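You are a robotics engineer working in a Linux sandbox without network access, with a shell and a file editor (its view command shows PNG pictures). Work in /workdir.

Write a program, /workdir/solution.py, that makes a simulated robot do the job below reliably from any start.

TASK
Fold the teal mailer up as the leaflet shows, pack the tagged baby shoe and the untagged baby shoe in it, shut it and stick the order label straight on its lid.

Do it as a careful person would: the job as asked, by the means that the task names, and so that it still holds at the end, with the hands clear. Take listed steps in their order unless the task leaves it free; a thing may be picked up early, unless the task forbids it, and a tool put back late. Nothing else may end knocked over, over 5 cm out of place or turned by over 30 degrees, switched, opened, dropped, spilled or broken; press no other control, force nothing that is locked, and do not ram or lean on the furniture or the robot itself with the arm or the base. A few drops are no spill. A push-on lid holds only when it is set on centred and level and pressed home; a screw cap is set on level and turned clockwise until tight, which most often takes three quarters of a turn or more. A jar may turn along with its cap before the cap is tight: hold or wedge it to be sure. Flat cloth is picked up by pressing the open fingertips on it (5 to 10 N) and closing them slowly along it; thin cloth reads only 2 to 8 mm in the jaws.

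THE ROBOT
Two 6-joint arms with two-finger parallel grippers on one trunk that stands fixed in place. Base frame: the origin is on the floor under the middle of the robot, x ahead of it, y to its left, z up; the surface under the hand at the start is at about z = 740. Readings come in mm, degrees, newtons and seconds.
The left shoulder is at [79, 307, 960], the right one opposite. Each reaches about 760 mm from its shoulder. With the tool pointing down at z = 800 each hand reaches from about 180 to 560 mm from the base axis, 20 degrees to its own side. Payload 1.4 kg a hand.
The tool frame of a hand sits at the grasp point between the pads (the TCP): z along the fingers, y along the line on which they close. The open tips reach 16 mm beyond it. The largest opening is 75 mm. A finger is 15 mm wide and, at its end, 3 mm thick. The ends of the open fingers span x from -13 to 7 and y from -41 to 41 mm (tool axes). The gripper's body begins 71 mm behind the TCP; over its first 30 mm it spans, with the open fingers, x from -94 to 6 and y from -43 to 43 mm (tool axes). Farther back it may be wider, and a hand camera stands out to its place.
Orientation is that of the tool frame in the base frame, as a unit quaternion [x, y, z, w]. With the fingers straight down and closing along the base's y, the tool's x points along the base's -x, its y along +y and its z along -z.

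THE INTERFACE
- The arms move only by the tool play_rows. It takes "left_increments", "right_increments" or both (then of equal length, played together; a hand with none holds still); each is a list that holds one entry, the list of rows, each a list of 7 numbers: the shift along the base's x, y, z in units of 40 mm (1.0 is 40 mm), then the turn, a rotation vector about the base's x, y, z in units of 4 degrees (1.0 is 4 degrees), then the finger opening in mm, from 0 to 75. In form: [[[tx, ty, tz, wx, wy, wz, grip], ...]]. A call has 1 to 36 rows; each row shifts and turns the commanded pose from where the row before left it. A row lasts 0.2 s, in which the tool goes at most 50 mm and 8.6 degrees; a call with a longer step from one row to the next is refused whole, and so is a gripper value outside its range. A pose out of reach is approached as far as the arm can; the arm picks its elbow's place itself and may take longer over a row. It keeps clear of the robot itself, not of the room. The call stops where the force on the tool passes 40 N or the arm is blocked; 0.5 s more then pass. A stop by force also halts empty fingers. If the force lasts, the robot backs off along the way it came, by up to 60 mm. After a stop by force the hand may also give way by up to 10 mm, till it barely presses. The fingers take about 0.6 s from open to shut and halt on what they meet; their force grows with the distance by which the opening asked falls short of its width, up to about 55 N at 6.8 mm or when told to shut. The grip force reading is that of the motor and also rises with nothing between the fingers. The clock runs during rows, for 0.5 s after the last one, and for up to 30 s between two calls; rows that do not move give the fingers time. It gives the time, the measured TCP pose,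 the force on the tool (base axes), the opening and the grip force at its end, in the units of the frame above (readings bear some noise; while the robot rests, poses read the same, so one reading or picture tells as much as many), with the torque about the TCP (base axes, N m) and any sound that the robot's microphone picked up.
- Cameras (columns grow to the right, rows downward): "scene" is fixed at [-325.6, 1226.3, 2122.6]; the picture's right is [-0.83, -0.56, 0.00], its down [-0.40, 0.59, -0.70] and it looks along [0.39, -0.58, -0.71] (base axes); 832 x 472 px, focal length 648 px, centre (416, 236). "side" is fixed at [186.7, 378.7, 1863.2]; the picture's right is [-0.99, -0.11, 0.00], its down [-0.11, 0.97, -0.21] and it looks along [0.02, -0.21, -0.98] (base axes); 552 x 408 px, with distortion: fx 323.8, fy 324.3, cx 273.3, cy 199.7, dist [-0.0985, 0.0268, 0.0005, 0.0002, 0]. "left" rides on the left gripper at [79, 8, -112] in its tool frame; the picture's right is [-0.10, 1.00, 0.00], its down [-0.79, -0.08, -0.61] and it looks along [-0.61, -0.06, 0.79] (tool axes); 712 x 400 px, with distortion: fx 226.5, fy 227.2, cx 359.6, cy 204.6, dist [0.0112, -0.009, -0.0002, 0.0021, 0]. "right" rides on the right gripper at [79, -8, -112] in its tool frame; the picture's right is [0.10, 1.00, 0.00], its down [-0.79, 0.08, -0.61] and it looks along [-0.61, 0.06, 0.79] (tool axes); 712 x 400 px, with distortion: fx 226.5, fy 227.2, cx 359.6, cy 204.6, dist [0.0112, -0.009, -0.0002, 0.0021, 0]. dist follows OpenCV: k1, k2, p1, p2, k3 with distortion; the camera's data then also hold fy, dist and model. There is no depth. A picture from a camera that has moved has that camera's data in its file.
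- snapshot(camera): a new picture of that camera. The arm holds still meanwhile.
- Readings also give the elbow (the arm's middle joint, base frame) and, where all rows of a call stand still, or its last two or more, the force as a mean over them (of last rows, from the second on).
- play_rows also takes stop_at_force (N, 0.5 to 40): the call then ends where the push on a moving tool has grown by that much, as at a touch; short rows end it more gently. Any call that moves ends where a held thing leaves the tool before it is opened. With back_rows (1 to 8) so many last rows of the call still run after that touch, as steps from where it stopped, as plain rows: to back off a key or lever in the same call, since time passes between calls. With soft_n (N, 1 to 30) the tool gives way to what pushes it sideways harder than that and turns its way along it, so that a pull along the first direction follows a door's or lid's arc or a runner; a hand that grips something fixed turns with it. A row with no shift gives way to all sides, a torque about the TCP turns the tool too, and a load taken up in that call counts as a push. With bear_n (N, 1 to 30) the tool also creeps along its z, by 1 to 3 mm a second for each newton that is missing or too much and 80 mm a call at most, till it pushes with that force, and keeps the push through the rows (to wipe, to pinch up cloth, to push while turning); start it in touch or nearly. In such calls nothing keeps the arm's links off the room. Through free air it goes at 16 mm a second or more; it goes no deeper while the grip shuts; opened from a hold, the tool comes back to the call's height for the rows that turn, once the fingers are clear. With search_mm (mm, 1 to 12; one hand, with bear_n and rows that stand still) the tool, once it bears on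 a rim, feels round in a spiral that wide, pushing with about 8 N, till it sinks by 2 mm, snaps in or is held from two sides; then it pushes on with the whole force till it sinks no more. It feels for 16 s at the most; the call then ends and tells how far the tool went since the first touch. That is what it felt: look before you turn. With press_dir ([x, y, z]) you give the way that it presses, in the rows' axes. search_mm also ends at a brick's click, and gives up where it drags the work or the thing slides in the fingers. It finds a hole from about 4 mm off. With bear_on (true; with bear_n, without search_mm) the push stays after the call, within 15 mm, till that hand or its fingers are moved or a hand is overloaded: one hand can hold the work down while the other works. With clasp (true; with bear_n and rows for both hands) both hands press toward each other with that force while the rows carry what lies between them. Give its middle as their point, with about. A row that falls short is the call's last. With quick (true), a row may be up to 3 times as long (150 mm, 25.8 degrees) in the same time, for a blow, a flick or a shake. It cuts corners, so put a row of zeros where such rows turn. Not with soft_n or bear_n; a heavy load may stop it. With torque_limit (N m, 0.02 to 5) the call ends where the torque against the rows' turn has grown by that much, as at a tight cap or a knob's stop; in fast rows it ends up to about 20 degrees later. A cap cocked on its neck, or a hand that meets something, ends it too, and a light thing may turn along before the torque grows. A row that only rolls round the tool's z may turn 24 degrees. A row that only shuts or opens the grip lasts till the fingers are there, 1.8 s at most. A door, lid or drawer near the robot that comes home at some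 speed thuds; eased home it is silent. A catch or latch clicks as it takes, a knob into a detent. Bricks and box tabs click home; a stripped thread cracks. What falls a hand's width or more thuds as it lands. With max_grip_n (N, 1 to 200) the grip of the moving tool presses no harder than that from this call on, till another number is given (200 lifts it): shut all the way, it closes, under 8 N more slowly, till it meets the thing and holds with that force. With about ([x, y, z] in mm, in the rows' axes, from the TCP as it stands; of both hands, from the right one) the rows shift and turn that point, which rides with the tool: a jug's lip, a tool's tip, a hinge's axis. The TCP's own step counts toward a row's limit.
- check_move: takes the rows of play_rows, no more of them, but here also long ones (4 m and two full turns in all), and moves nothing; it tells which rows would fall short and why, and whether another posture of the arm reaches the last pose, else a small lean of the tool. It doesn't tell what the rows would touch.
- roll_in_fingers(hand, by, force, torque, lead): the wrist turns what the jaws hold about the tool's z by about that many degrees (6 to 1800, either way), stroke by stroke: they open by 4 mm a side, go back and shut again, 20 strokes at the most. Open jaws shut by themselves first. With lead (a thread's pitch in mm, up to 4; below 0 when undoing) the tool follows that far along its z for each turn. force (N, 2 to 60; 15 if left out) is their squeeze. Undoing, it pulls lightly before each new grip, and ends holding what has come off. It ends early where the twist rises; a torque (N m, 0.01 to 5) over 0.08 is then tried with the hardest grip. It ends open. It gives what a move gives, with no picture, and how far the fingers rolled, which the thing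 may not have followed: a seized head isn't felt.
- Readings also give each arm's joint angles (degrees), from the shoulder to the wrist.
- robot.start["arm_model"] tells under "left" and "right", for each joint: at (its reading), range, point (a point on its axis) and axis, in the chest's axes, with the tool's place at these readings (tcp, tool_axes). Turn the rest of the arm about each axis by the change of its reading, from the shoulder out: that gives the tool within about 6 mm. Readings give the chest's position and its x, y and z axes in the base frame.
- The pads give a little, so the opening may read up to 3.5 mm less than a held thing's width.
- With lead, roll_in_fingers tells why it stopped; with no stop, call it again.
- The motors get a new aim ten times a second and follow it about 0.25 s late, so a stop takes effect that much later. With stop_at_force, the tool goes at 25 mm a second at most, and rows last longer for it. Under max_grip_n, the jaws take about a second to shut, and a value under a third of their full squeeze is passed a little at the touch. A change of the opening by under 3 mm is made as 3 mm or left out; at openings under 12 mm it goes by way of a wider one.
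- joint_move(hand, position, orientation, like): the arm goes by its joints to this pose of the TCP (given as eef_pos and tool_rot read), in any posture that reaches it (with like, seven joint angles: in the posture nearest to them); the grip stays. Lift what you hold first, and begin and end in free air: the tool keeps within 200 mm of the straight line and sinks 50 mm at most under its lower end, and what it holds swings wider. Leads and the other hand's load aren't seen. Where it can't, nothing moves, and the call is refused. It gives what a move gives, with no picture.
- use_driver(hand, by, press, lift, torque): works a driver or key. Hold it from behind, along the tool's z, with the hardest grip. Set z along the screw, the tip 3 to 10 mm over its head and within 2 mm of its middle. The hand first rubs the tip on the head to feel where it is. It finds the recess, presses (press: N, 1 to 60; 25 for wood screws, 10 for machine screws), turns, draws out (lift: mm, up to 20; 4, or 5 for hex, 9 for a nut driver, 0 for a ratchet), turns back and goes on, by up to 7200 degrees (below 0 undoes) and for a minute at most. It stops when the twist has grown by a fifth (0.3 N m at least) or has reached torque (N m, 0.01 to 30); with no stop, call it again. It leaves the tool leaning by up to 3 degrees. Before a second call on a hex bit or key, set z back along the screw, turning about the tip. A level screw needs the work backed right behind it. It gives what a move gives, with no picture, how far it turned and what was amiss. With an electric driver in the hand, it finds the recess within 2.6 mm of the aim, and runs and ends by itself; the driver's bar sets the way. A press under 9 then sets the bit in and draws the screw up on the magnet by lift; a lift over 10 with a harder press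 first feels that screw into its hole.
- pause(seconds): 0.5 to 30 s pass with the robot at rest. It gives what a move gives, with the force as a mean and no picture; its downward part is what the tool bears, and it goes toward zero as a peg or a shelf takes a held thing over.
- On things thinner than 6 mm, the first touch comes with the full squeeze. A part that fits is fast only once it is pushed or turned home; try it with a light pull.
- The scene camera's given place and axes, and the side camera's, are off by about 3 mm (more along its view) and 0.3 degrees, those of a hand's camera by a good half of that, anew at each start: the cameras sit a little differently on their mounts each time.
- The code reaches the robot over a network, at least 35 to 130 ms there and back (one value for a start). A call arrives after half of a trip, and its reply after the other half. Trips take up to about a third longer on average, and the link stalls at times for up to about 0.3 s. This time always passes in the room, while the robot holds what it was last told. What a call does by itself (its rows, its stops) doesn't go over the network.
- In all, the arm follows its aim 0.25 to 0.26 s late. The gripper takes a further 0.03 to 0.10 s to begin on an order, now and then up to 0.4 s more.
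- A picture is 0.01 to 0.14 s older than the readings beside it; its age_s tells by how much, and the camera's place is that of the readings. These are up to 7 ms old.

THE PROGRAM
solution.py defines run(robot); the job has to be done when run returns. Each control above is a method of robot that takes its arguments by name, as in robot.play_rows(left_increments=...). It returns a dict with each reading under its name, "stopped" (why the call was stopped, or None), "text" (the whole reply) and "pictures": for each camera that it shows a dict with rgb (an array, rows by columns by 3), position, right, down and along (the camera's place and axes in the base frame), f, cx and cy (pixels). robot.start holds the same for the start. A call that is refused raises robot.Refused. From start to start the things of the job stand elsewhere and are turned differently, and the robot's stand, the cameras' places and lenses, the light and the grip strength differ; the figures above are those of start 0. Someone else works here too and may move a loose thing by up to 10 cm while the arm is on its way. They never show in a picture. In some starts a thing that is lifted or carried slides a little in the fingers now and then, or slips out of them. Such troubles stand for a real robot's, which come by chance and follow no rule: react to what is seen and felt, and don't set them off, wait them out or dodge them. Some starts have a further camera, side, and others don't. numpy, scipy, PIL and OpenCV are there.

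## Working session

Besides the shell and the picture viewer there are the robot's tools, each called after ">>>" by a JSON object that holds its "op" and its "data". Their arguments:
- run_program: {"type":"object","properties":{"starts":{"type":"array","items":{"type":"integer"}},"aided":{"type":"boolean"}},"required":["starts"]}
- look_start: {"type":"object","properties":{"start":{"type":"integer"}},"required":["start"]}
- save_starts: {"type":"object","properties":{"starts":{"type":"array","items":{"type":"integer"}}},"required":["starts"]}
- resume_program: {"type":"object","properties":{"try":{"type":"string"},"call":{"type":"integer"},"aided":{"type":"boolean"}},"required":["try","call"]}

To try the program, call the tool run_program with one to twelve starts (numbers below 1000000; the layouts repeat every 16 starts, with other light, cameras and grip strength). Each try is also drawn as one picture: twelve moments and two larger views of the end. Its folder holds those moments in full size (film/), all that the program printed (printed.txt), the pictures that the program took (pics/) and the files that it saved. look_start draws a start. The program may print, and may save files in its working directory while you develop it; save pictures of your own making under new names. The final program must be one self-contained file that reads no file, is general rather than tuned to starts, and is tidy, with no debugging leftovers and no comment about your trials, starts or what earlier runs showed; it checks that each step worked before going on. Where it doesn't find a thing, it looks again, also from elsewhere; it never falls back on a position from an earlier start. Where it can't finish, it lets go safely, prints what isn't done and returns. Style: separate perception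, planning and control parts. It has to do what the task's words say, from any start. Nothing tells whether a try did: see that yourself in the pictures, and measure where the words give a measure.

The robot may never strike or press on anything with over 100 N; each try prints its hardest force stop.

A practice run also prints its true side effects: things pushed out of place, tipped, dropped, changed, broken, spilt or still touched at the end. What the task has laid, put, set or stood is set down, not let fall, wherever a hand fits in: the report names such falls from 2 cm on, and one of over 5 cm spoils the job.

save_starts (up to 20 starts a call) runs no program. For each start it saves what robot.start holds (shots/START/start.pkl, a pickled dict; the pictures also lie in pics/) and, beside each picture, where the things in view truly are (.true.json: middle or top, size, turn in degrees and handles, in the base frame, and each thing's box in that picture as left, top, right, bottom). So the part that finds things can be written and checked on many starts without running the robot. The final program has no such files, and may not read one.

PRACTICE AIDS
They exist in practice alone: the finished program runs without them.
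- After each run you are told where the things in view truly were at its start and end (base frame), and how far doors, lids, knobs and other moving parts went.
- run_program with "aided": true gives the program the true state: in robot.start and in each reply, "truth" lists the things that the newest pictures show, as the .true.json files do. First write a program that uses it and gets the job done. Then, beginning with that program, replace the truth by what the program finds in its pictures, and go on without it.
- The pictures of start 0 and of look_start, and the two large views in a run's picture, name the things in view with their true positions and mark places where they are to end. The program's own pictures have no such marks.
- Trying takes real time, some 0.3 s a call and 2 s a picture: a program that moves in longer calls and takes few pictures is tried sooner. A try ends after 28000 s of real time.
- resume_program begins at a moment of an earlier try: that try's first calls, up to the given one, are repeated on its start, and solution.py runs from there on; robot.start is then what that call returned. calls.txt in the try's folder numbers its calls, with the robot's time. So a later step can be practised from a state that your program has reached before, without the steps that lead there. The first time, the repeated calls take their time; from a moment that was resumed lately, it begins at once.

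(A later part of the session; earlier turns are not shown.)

```bash
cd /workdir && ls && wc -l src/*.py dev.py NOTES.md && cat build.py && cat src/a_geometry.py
```

```text
NOTES.md
__pycache__
build.py
dev.py
dry.py
ex.py
flat.py
kin.py
lg.sh
lib.py
lib2.py
lib_old.py
pics
runs
shots
show.py
solution.py
src
src_old
start0
tmp
util.py
  289 src/a_geometry.py
  117 src/b_mailer.py
  475 src/c_perception.py
  183 src/e_control.py
  477 dev.py
   62 NOTES.md
 1603 total
import glob,sys
open('/workdir/lib2.py','w').write(''.join(open(f).read() for f in sorted(glob.glob('/workdir/src/*.py'))))
"""Folds a card mailer, packs two baby shoes in it, shuts it and labels it.

The parts, in order: geometry, models of the things, perception, planning, control, the job.
"""

import itertools
import re

import cv2
import numpy as np
from scipy.optimize import least_squares
from scipy.sparse import coo_matrix
from scipy.sparse.csgraph import dijkstra
from scipy.spatial.transform import Rotation

# =============================================================================
# Geometry (mm and degrees; poses are 4 x 4 matrices)
# =============================================================================

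X, Y, Z = np.eye(3)
HANDS = ("left", "right")
SIDE = {"left": 1, "right": -1}
OTHER = {"left": "right", "right": "left"}
TABLE_Z = 740.0


class Failed(Exception):
    """A step could not be done."""


def unit(v):
    v = np.asarray(v, float)
    return v / np.linalg.norm(v, axis=-1, keepdims=True)


def cosd(angle):
    return np.cos(np.radians(angle))


def sind(angle):
    return np.sin(np.radians(angle))


def wrap(angle):
    return (angle + 180.0) % 360.0 - 180.0


def pose(rotation=np.eye(3), position=(0, 0, 0)):
    matrix = np.eye(4)
    matrix[:3, :3] = rotation
    matrix[:3, 3] = position
    return matrix


def shift(x=0.0, y=0.0, z=0.0):
    return pose(position=(x, y, z))


def spin(vector):
    """Rotation matrix of a rotation vector in degrees."""
    return cv2.Rodrigues(np.radians(np.asarray(vector, float)))[0]


def spin_vector(rotation):
    return np.degrees(Rotation.from_matrix(rotation).as_rotvec())


def turn(axis, angle, about=(0, 0, 0)):
    rotation = spin(np.asarray(axis, float) * angle)
    return pose(rotation, np.asarray(about) - rotation @ about)


def invert(matrix):
    return pose(matrix[:3, :3].T, -matrix[:3, :3].T @ matrix[:3, 3])


def apply(matrix, points):
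    return np.asarray(points, float) @ matrix[:3, :3].T + matrix[:3, 3]


def planar(x, y, yaw):
    """Frame lying on the table."""
    return shift(x, y, TABLE_Z) @ turn(Z, yaw)


def heading(matrix):
    return np.degrees(np.arctan2(matrix[1, 0], matrix[0, 0]))


def gap(a, b):
    """Distance and angle between two poses."""
    return (np.linalg.norm(a[:3, 3] - b[:3, 3]),
            np.linalg.norm(spin_vector(b[:3, :3] @ a[:3, :3].T)))


def blend(a, b, t):
    rotation = spin(t * spin_vector(b[:3, :3] @ a[:3, :3].T)) @ a[:3, :3]
    return pose(rotation, a[:3, 3] + t * (b[:3, 3] - a[:3, 3]))


def place(rotation, tool_point, target):
    """Tool pose of this rotation that puts a point of the tool on the target."""
    return pose(rotation, np.asarray(target, float) - rotation @ tool_point)


def facing(z, x):
    """Rotation with this z axis and its x axis as near as may be to the given one."""
    z = unit(z)
    x = unit(np.asarray(x, float) - z * (z @ x))
    return np.array([x, np.cross(z, x), z]).T


def rectangle(x0, x1, y0, y1):
    return np.array([[x0, y0], [x1, y0], [x1, y1], [x0, y1]], float)


def raised(points, z=0.0):
    return np.c_[points, np.full(len(points), z)]


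class Blocks:
    """Oriented boxes, each given as (frame, lowest corner, highest corner)."""

    def __init__(self, boxes):
        self.inverses = np.array([invert(frame) for frame, _, _ in boxes])
        self.low, self.high = (np.array([box[k] for box in boxes], float)[:, None] for k in (1, 2))

    def distance(self, points):
        """Distance of each point from the nearest box, negative inside it."""
        local = points @ self.inverses[:, :3, :3].transpose(0, 2, 1) + self.inverses[:, None, :3, 3]
        outside = np.maximum(self.low - local, local - self.high)
        return (np.linalg.norm(np.maximum(outside, 0), axis=2) + np.minimum(outside.max(2), 0)).min(0)

    def clearance(self, spheres):
        return (self.distance(spheres[:, :3]) - spheres[:, 3]).min()


# =============================================================================
# Arm kinematics
# =============================================================================

DOWN = np.diag([-1.0, 1.0, -1.0])
TIP = np.array([0.0, 0.0, 16.0])
JOINT_RANGE = np.array([[-148, 173], [-88, 118], [22, 175], [-88, 88], [2, 178], [-118, 118.0]])
UPPER_ARM = 264.0
FOREARM = np.array([245.0, 0.0, 60.0])
WRIST = 74.0
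WRIST_IN_TOOL = np.array([-44.0, 0.0, -166.3])


def arm_root(hand):
    return np.array([60.0, 300.0 * SIDE[hand], 960.0])


def chain(hand, q):
    """Tool pose, and the places of shoulder, elbow and the two wrist joints."""
    side = SIDE[hand]
    swing = spin(Z * -side * q[0])
    shoulder = arm_root(hand) + swing @ (20.0, 0, 0)
    elbow = shoulder + swing @ spin(Y * q[1]) @ (0, 0, UPPER_ARM)
    wrist = elbow + swing @ spin(Y * (q[1] + q[2] - 90)) @ FOREARM
    pitched = swing @ spin(Y * (q[1] + q[2] + q[3] - 180))
    cross = wrist - pitched @ (0, 0, WRIST)
    rotation = pitched @ spin(X * side * (q[4] - 90)) @ spin(Z * side * q[5]) @ DOWN
    return pose(rotation, cross - rotation @ WRIST_IN_TOOL), np.array([shoulder, elbow, wrist, cross])


def forward(hand, q):
    return chain(hand, q)[0]


def inverse(hand, tool):
    """Joint angles for a tool pose; a pose beyond reach gives a straight elbow."""
    side = SIDE[hand]
    cross = apply(tool, WRIST_IN_TOOL) - arm_root(hand)
    azimuth = np.degrees(np.arctan2(cross[1], cross[0]))
    m = spin(Z * -azimuth) @ tool[:3, :3] @ DOWN
    lean = np.degrees(np.arcsin(np.clip(-m[1, 2], -1, 1)))
    pitch = np.degrees(np.arctan2(m[0, 2], m[2, 2]))
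    roll = np.degrees(np.arctan2(m[1, 0], m[1, 1]))
    out = np.hypot(cross[0], cross[1]) - 20 + WRIST * sind(pitch)
    up = cross[2] + WRIST * cosd(pitch)
    forearm = np.linalg.norm(FOREARM)
    bend = np.arccos(np.clip((out**2 + up**2 - UPPER_ARM**2 - forearm**2) / (2 * UPPER_ARM * forearm), -1, 1))
    shoulder = np.degrees(np.arctan2(out, up)
                          - np.arctan2(forearm * np.sin(bend), UPPER_ARM + forearm * np.cos(bend)))
    elbow = np.degrees(bend + np.arctan2(FOREARM[2], FOREARM[0]))
    return np.array([-side * azimuth, shoulder, elbow, pitch + 180 - shoulder - elbow,
                     90 + side * lean, side * roll])


def joint_torque(hand, q, point, force):
    """Torques (N m) with which the joints make a point of the tool exert a force."""
    tool, (shoulder, elbow, wrist, cross) = chain(hand, q)
    side = SIDE[hand]
    swing = spin(Z * -side * q[0])
    pitched = swing @ spin(Y * (q[1] + q[2] + q[3] - 180))
    axes = np.array([-side * Z, *[swing[:, 1]] * 3, side * pitched[:, 0], -side * tool[:3, 2]])
    levers = apply(tool, point) - np.array([arm_root(hand), shoulder, elbow, wrist, cross, cross])
    return np.cross(axes, levers) @ force / 1000


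def joint_margin(q):
    return min((q - JOINT_RANGE[:, 0]).min(), (JOINT_RANGE[:, 1] - q).min())


def gravity_torque(hand, q):
    """Rough torque (N m) of the arm's own weight on each joint."""
    tool, joints = chain(hand, q)
    swing = spin(Z * -SIDE[hand] * q[0])
    out = joints @ swing[:, 0]
    grip = apply(tool, (-44, 0, -100))
    masses = np.array([1.3, 1.0, 0.5, 1.0])
    places = np.array([out[:2].mean(), out[1:3].mean(), out[3], grip @ swing[:, 0]])
    pitching = [masses[i:] @ (places[i:] - out[i]) for i in range(3)]
    leaning = -SIDE[hand] * (grip - joints[3]) @ swing[:, 1] * cosd(q[1] + q[2] + q[3] - 180)
    return 0.00981 * np.array([0, *pitching, leaning, 0])


def beads(a, b, radius, count):
    """Spheres (x, y, z, radius) along a line."""
    return np.c_[np.linspace(a, b, count), np.broadcast_to(radius, count)]


_FINGER = np.vstack([beads((3, 2, 13), (-3, 11, -60), np.linspace(3, 12, 8), 8),
                     beads((-5, 2, 13), (-74, 11, -60), np.linspace(3, 12, 10), 10),
                     beads((-20, 8, -40), (-35, 8, -40), 9, 2), beads((-20, 11, -60), (-56, 11, -60), 12, 3)])
_BODY = np.vstack([beads((-78, y, -86), (-10, y, -86), 20, 4) for y in (-27, 0, 27)]
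                  + [beads((-44, 0, -120), (-44, 0, -175), 33, 3), beads((0, 0, -125), (65, 0, -125), 15, 4),
                     [[88, 0, -124, 24]]])


FINGERS, PALM, STALK, WRIST_PARTS, LINKS = slice(0, 46), slice(46, 58), slice(61, 66), slice(58, 69), slice(69, None)


def arm_spheres(hand, q, opening):
    """Spheres that cover an arm, from the fingers to the shoulder."""
    tool, (shoulder, elbow, wrist, cross) = chain(hand, q)
    local = np.vstack([(_FINGER + (0, opening / 2, 0, 0)) * (1, sign, 1, 1) for sign in (1, -1)] + [_BODY])
    swing = spin(Z * -SIDE[hand] * q[0])
    ahead = np.cross(swing[:, 1], unit(wrist - cross))
    crook = elbow + swing @ spin(Y * (q[1] + q[2] - 90)) @ (50, 0, FOREARM[2])
    return np.vstack([np.c_[apply(tool, local[:, :3]), local[:, 3]],
                      [[*(cross + reach * ahead), 37] for reach in (45, 72)], [[*wrist, 50]],
                      beads(crook, wrist, 38, 5), beads(elbow, shoulder, 48, 4)])


def clearance(a, b):
    """Smallest gap between two sets of spheres."""
    return (np.linalg.norm(a[:, None, :3] - b[:, :3], axis=2) - a[:, 3:] - b[:, 3]).min()


class ArmModel:
    """Maps motor readings to the true poses of a hand and its camera."""

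    PLAY = np.array([0.18, 0.06, 0.03, 0.08, 0.08, 0.08])
    PRIOR = np.array([0.0] * 12 + [0.05, 0.03, 0.25, 0.2])
    SPREAD = np.array([3.0] * 6 + [2.5] * 3 + [0.17] * 3 + [0.1] * 4)

    def __init__(self, hand, mount):
        self.hand = hand
        self.mount = mount
        self.params = self.PRIOR.copy()
        self.finger_shift = np.zeros(3)

    def joint_error(self, params, torque, lag):
        return params[:6] + np.r_[0, params[12:16], 0] * torque + self.PLAY * np.tanh(lag / 0.2)

    def camera_mount(self, params):
        return pose(spin(params[9:12]) @ self.mount[:3, :3], self.mount[:3, 3] + params[6:9])

    def camera(self, posture, params=None):
        params = self.params if params is None else params
        q, torque, lag = posture
        return forward(self.hand, q + self.joint_error(params, torque, lag)) @ self.camera_mount(params)

    def camera_in_tool(self):
        return shift(*self.finger_shift) @ self.mount

    def tool(self, posture):
        return self.camera(posture) @ invert(self.camera_in_tool())

    def true_joints(self, q):
        return q + self.joint_error(self.params, gravity_torque(self.hand, q), 0.0)

    def joints(self, tool):
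        """Motor angles at which the fingers truly take this pose."""
        q = inverse(self.hand, tool @ self.camera_in_tool() @ invert(self.camera_mount(self.params)))
        return q - self.joint_error(self.params, gravity_torque(self.hand, q - self.params[:6]), 0.0)
```

```bash
cd /workdir && cat src/b_mailer.py && cat src/e_control.py
```

```text
# =============================================================================
# The things
# =============================================================================

# The mailer's frame lies at the middle of its base, x to its right, y toward the lid.
CARD = 1.7
WALL_Y, WALL_H = 62.0, 58.1
SIDE_X, TOP_X, INNER_X, INNER_END = 85.9, 143.9, 148.6, 205.5
EAR_X, EAR_END = 83.3, 140.8
LID_Y, TUCK_Y, TUCK_END = 120.1, 241.8, 294.8
WING_X, WING_END = 77.4, 127.5

_FRONT = [(0, -108.8), (4.5, -109.7), (8.2, -112.2), (10.6, -115.8), (11.5, -120.1), (EAR_X, -120.1)]
_EAR = [(EAR_X, 118.9), (117, 116.4), (EAR_END, 103.1), (EAR_END, 64.0)]
_INNER = [(INNER_X, -59.7), (INNER_END, -56.9), (INNER_END, 56.9), (INNER_X, 59.7)]
_WING = [(80, 121.5), (95.6, 129.5), (107.6, 141.3), (118.9, 158.1), (WING_END, 175.3), (WING_END, 220),
         (WING_X, 237.8)]
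_TUCK = [(73.4, TUCK_Y), (73.4, 273), (71, 283), (64.4, 290.9), (53, TUCK_END), (0, TUCK_END)]


def mirrored(half):
    """A symmetric outline from its right half, counter-clockwise."""
    half = np.array(half, float)
    return np.vstack([half, (half * (-1, 1))[::-1][half[::-1, 0] > 0]])


BLANK_OUTLINE = mirrored(_FRONT + [(x, -y) for x, y in _EAR] + [(TOP_X, -WALL_Y)] + _INNER + [(TOP_X, WALL_Y)]
                         + _EAR[::-1] + _WING + _TUCK)


def _panels():
    """Name -> (parent, a point on the crease, the way the flat panel runs from it, corners)."""
    panels = {
        "base": (None, (0, 0), (0, 0), mirrored([(SIDE_X, -WALL_Y), (SIDE_X, WALL_Y)])),
        "front": ("base", (0, -WALL_Y), (0, -1), mirrored(_FRONT + [(EAR_X, -WALL_Y)])),
        "back": ("base", (0, WALL_Y), (0, 1), mirrored([(EAR_X, WALL_Y), (EAR_X, LID_Y)])),
        "lid": ("back", (0, LID_Y), (0, 1), mirrored([(WING_X, LID_Y), (WING_X, TUCK_Y)])),
        "tuck": ("lid", (0, TUCK_Y), (0, 1), mirrored(_TUCK))}
    ear = np.array(_EAR + [(EAR_X, 64.0)])
    halves = {
        "front ear": ("front", EAR_X, (ear * (1, -1))),
        "back ear": ("back", EAR_X, ear[::-1]),
        "outer": ("base", SIDE_X, [(SIDE_X, -WALL_Y), (TOP_X, -WALL_Y), (TOP_X, WALL_Y), (SIDE_X, WALL_Y)]),
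        "top": ("outer", TOP_X, [(TOP_X, -60.0), (INNER_X, -59.7), (INNER_X, 59.7), (TOP_X, 60.0)]),
        "inner": ("top", INNER_X, _INNER),
        "wing": ("lid", WING_X, [(WING_X, 121.5)] + _WING)}
    for hand in HANDS:
        sign = -SIDE[hand]
        for name, (parent, x, corners) in halves.items():
            parent = parent if parent in panels else f"{hand} {parent}"
            panels[f"{hand} {name}"] = (parent, (sign * x, 0), (sign, 0), (np.array(corners) * (sign, 1))[::sign])
    return panels


PANELS = _panels()
PANEL_CORNERS = {name: raised(panel[3], CARD / 2) for name, panel in PANELS.items()}


class Mailer:
    """Where the mailer lies and how far each of its creases is folded."""

    def __init__(self, frame, folds=None):
        self.frame = frame
        self.folds = dict.fromkeys(PANELS, 0.0) | (folds or {})

    def with_folds(self, folds):
        return Mailer(self.frame, self.folds | folds)

    def panel_frames(self):
        """For each panel the pose that takes its place in the flat blank to the room."""
        frames = {None: self.frame}
        for name, (parent, crease, run, _) in PANELS.items():
            frames[name] = frames[parent] @ turn((run[1], -run[0], 0), self.folds[name], (*crease, CARD / 2))
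        del frames[None]
        return frames

    def polygons(self):
        return [apply(frame, PANEL_CORNERS[name]) for name, frame in self.panel_frames().items()]

    def boxes(self):
        return [(frame, PANEL_CORNERS[name].min(0) - Z, PANEL_CORNERS[name].max(0) + Z)
                for name, frame in self.panel_frames().items()]

    def moved_to(self, frame):
        return Mailer(frame, self.folds)


SHOE_LENGTH, SHOE_WIDTH, SHOE_HEIGHT = 111.0, 41.0, 41.0

# The label's frame lies at its middle, y along its long side, away from the end that overhangs the feeder.
LABEL_WIDTH, LABEL_LENGTH, LABEL_ON_LID = 60.0, 85.0, (19.0, 0.0)
FEEDER_HEIGHT = 75.0
FEEDER_TOP = rectangle(-60, 60, -18, 100)
LEAFLET_LEAN = 25.0


class Room:
    """What stands on the table, and where the table ends."""

    def __init__(self, outline, leaflet_foot, label, shoes):
        self.outline, self.leaflet_foot, self.label, self.shoes = outline, leaflet_foot, label, shoes

    def support(self, point):
        """How far a point lies inside the table's edge."""
        return cv2.pointPolygonTest(self.outline, (float(point[0]), float(point[1])), True)

    def fixtures(self):
        feeder = (self.label, (*FEEDER_TOP[0], -FEEDER_HEIGHT), (*FEEDER_TOP[2], 0))
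        label = (self.label, (-LABEL_WIDTH / 2, -LABEL_LENGTH / 2, -2), (LABEL_WIDTH / 2, 0, 3))
        leaflet = (shift(self.leaflet_foot, 0, TABLE_Z) @ turn(Y, LEAFLET_LEAN), (0, -900, -50), (300, 900, 380))
        return [leaflet, feeder, label]

    def shoe_boxes(self):
        half = np.array([SHOE_LENGTH, SHOE_WIDTH]) / 2
        return [(frame, (*-half, 0), (*half, SHOE_HEIGHT)) for frame in self.shoes]


# =============================================================================
# Control
# =============================================================================

class Way:
    """A waypoint: tool pose, finger opening and the force (N) that a point of the tool is to exert."""

    def __init__(self, tool=None, opening=None, push=(0, 0, 0), point=(0, 0, 16)):
        self.tool, self.opening = tool, opening
        self.push, self.point = np.asarray(push, float), np.asarray(point, float)


def pushing_torque(hand, tool, point, push):
    """Joint torques for a push, lessened where the soft joints would trail the command too far."""
    q = inverse(hand, tool)
    torque = joint_torque(hand, q, point, push)
    lead = gap(forward(hand, q), forward(hand, q + torque / Arm.STIFFNESS))[0]
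    return torque * min(1.0, Arm.LONGEST_LEAD / (lead + 1e-6))


class Arm:
    """What is known of one arm: its model, its readings and what it was last told."""

    FRICTION = np.array([0.3, 0.4, 0.35, 0.38, 0.44, 0.38])
    FRICTION_PER_LOAD = np.array([0.04, 0.055, 0.06, 0.15, 0.25, 0.15])
    STIFFNESS = np.radians([80.0, 80.0, 80.0, 10.0, 10.0, 10.0])
    LONGEST_LEAD = 92.0

    def __init__(self, hand, start):
        self.hand = hand
        self.reading = start
        tool = pose(np.array(start["arm_model"][hand]["tool_axes"]).T, start[hand + "_eef_pos"])
        self.model = ArmModel(hand, invert(tool) @ Picture(start["pictures"][hand]).pose)
        self.opening = min(75.0, self.width)
        self.rebase()

    def read_pose(self):
        return pose(Rotation.from_quat(self.reading[self.hand + "_tool_rot"]).as_matrix(),
                    self.reading[self.hand + "_eef_pos"])

    def posture(self):
        q = inverse(self.hand, self.read_pose())
        return q, gravity_torque(self.hand, q), q - inverse(self.hand, self.command)

    @property
    def tool(self):
        """Where the fingers truly are."""
        return self.model.tool(self.posture())

    @property
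    def goal(self):
        """Where the fingers were last sent."""
        return self.model.tool((self.aim, gravity_torque(self.hand, self.aim), 0.0))

    @property
    def width(self):
        return self.reading[self.hand + "_width"]

    @property
    def force(self):
        return np.array(self.reading[self.hand + "_force"])

    def command_for(self, q, opening, torque):
        """Commanded pose that sends the joints to q with this torque, their friction made up for."""
        self.slack = np.clip(self.slack + (q - self.aim) / 0.2, -1, 1)
        self.trim = self.trim * np.exp(-np.abs(q - self.aim) / 8)
        self.aim, self.opening, self.torque = q, opening, torque
        friction = self.FRICTION + self.FRICTION_PER_LOAD * np.abs(torque - gravity_torque(self.hand, q))
        wanted = q + friction * self.slack + self.trim + torque / self.STIFFNESS
        return forward(self.hand, np.clip(wanted, JOINT_RANGE[:, 0] + 0.5, JOINT_RANGE[:, 1] - 0.5))

    def row_to(self, command):
        step = (command[:3, 3] - self.command[:3, 3]) / 40
        twist = spin_vector(command[:3, :3] @ self.command[:3, :3].T) / 4
        self.command = command
        return [float(v) for v in (*step, *twist, np.clip(self.opening, 0, 75))]

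    def rebase(self):
        """After a stop the robot's command is where the arm stands."""
        self.command = self.read_pose()
        self.aim = self.posture()[0]
        self.trim, self.slack, self.torque = np.zeros((3, 6))


class Rig:
    """Both arms: moves through true poses, and pictures with true camera poses."""

    def __init__(self, robot):
        self.robot = robot
        self.arms = {hand: Arm(hand, robot.start) for hand in HANDS}
        self.cameras = list(robot.start["pictures"])
        self.clicks = 0

    def __getitem__(self, hand):
        return self.arms[hand]

    def take(self, reply):
        for arm in self.arms.values():
            arm.reading = reply
        return reply

    def snapshot(self, camera):
        picture = Picture(self.robot.snapshot(camera=camera)["pictures"][camera])
        if camera in HANDS:
            picture.taken_by(self[camera])
        return picture

    def play(self, tracks, **options):
        """Plays lists of (joint angles, opening, torque), one per hand. False if the robot was stopped.

        Any stop relaxes both arms, so the idle one is told its push again. A card that slides
        out from between the jaws is no reason to stop: the rest of the track is played."""
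        idle = {hand: [(arm.aim, arm.opening, arm.torque)] for hand, arm in self.arms.items()
                if hand not in tracks and arm.torque.any()}
        rows, steps = {hand: [] for hand in tracks}, []
        for index, step in enumerate(zip(*tracks.values())):
            legs = {hand: (self[hand].command, self[hand].command_for(*aim)) for hand, aim in zip(tracks, step)}
            count = int(np.ceil((np.array([gap(*leg) for leg in legs.values()]) / (49.0, 8.5)).max() + 1e-9))
            for hand, leg in legs.items():
                rows[hand] += [self[hand].row_to(blend(*leg, (i + 1) / count)) for i in range(count)]
            steps += [index] * count
        for first in range(0, len(steps), 36):
            batch = {hand + "_increments": [rows[hand][first:first + 36]] for hand in rows}
            reply = self.take(self.robot.play_rows(**batch, **options))
            self.clicks += str(reply.get("heard", "")).count("click")
            if reply["stopped"] or "out of reach" in reply["text"]:
                for hand in HANDS if reply["stopped"] else tracks:
                    self[hand].rebase()
                if idle and reply["stopped"]:
                    self.play(idle)
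                row = re.search(r"row (\d+).*held thing", reply["stopped"] or "")
                if not row:
                    return False
                done = steps[min(first + int(row.group(1)), len(steps) - 1)]
                return self.play({hand: track[done:] for hand, track in tracks.items()}, **options)
        return True

    def move(self, paths, speed=100.0, **options):
        """Goes through waypoints, each a tool pose or a Way; the hands keep in step."""
        tracks = {hand: [] for hand in paths}
        last = {hand: (self[hand].goal, self[hand].opening, self[hand].torque) for hand in paths}
        for index in range(max(len(path) for path in paths.values())):
            ends = dict(last)
            for hand, path in paths.items():
                if index < len(path):
                    way = path[index] if isinstance(path[index], Way) else Way(path[index])
                    tool = last[hand][0] if way.tool is None else way.tool
                    ends[hand] = (tool, last[hand][1] if way.opening is None else way.opening,
                                  pushing_torque(hand, tool, way.point, way.push))
            gaps = np.array([(*gap(last[hand][0], ends[hand][0]),
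                              np.abs((ends[hand][2] - last[hand][2]) / Arm.STIFFNESS).max())
                             for hand in paths]).max(axis=0)
            count = int(max(1, np.ceil(gaps / (0.2 * speed, min(6.0, 0.08 * speed), 1.5)).max()))
            for hand in paths:
                for t in np.arange(1, count + 1) / count:
                    q = self[hand].model.joints(blend(last[hand][0], ends[hand][0], t))
                    if joint_margin(q) < -3:
                        raise Failed(f"the {hand} hand cannot reach where it is needed")
                    tracks[hand].append((q, *(a + t * (b - a) for a, b in zip(last[hand][1:], ends[hand][1:]))))
            last = ends
        return self.play(tracks, **options)

    def go(self, hand, *path, speed=100.0, **options):
        return self.move({hand: path}, speed, **options)

    def grip(self, hand, opening, **options):
        self.play({hand: [(self[hand].aim, opening, self[hand].torque)] * 2}, **options)
        return self[hand].width

    def settle(self, *hands, within=1.0, tries=4):
        """Trims the commands of free hands until they rest where they were sent."""
        for _ in range(tries):
            off = [self[hand] for hand in hands if gap(self[hand].tool, self[hand].goal)[0] > within]
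            if not off:
                break
            for arm in off:
                error = arm.aim - arm.posture()[0]
                behind = error * arm.slack > 0
                arm.trim = np.clip(arm.trim + np.where(behind, 0.9, 0.3) * error, -2.0, 2.0)
                arm.slack = np.where(np.abs(error) > 0.12, np.sign(error), arm.slack)
            self.play({arm.hand: [(arm.aim, arm.opening, arm.torque)] for arm in off})
```

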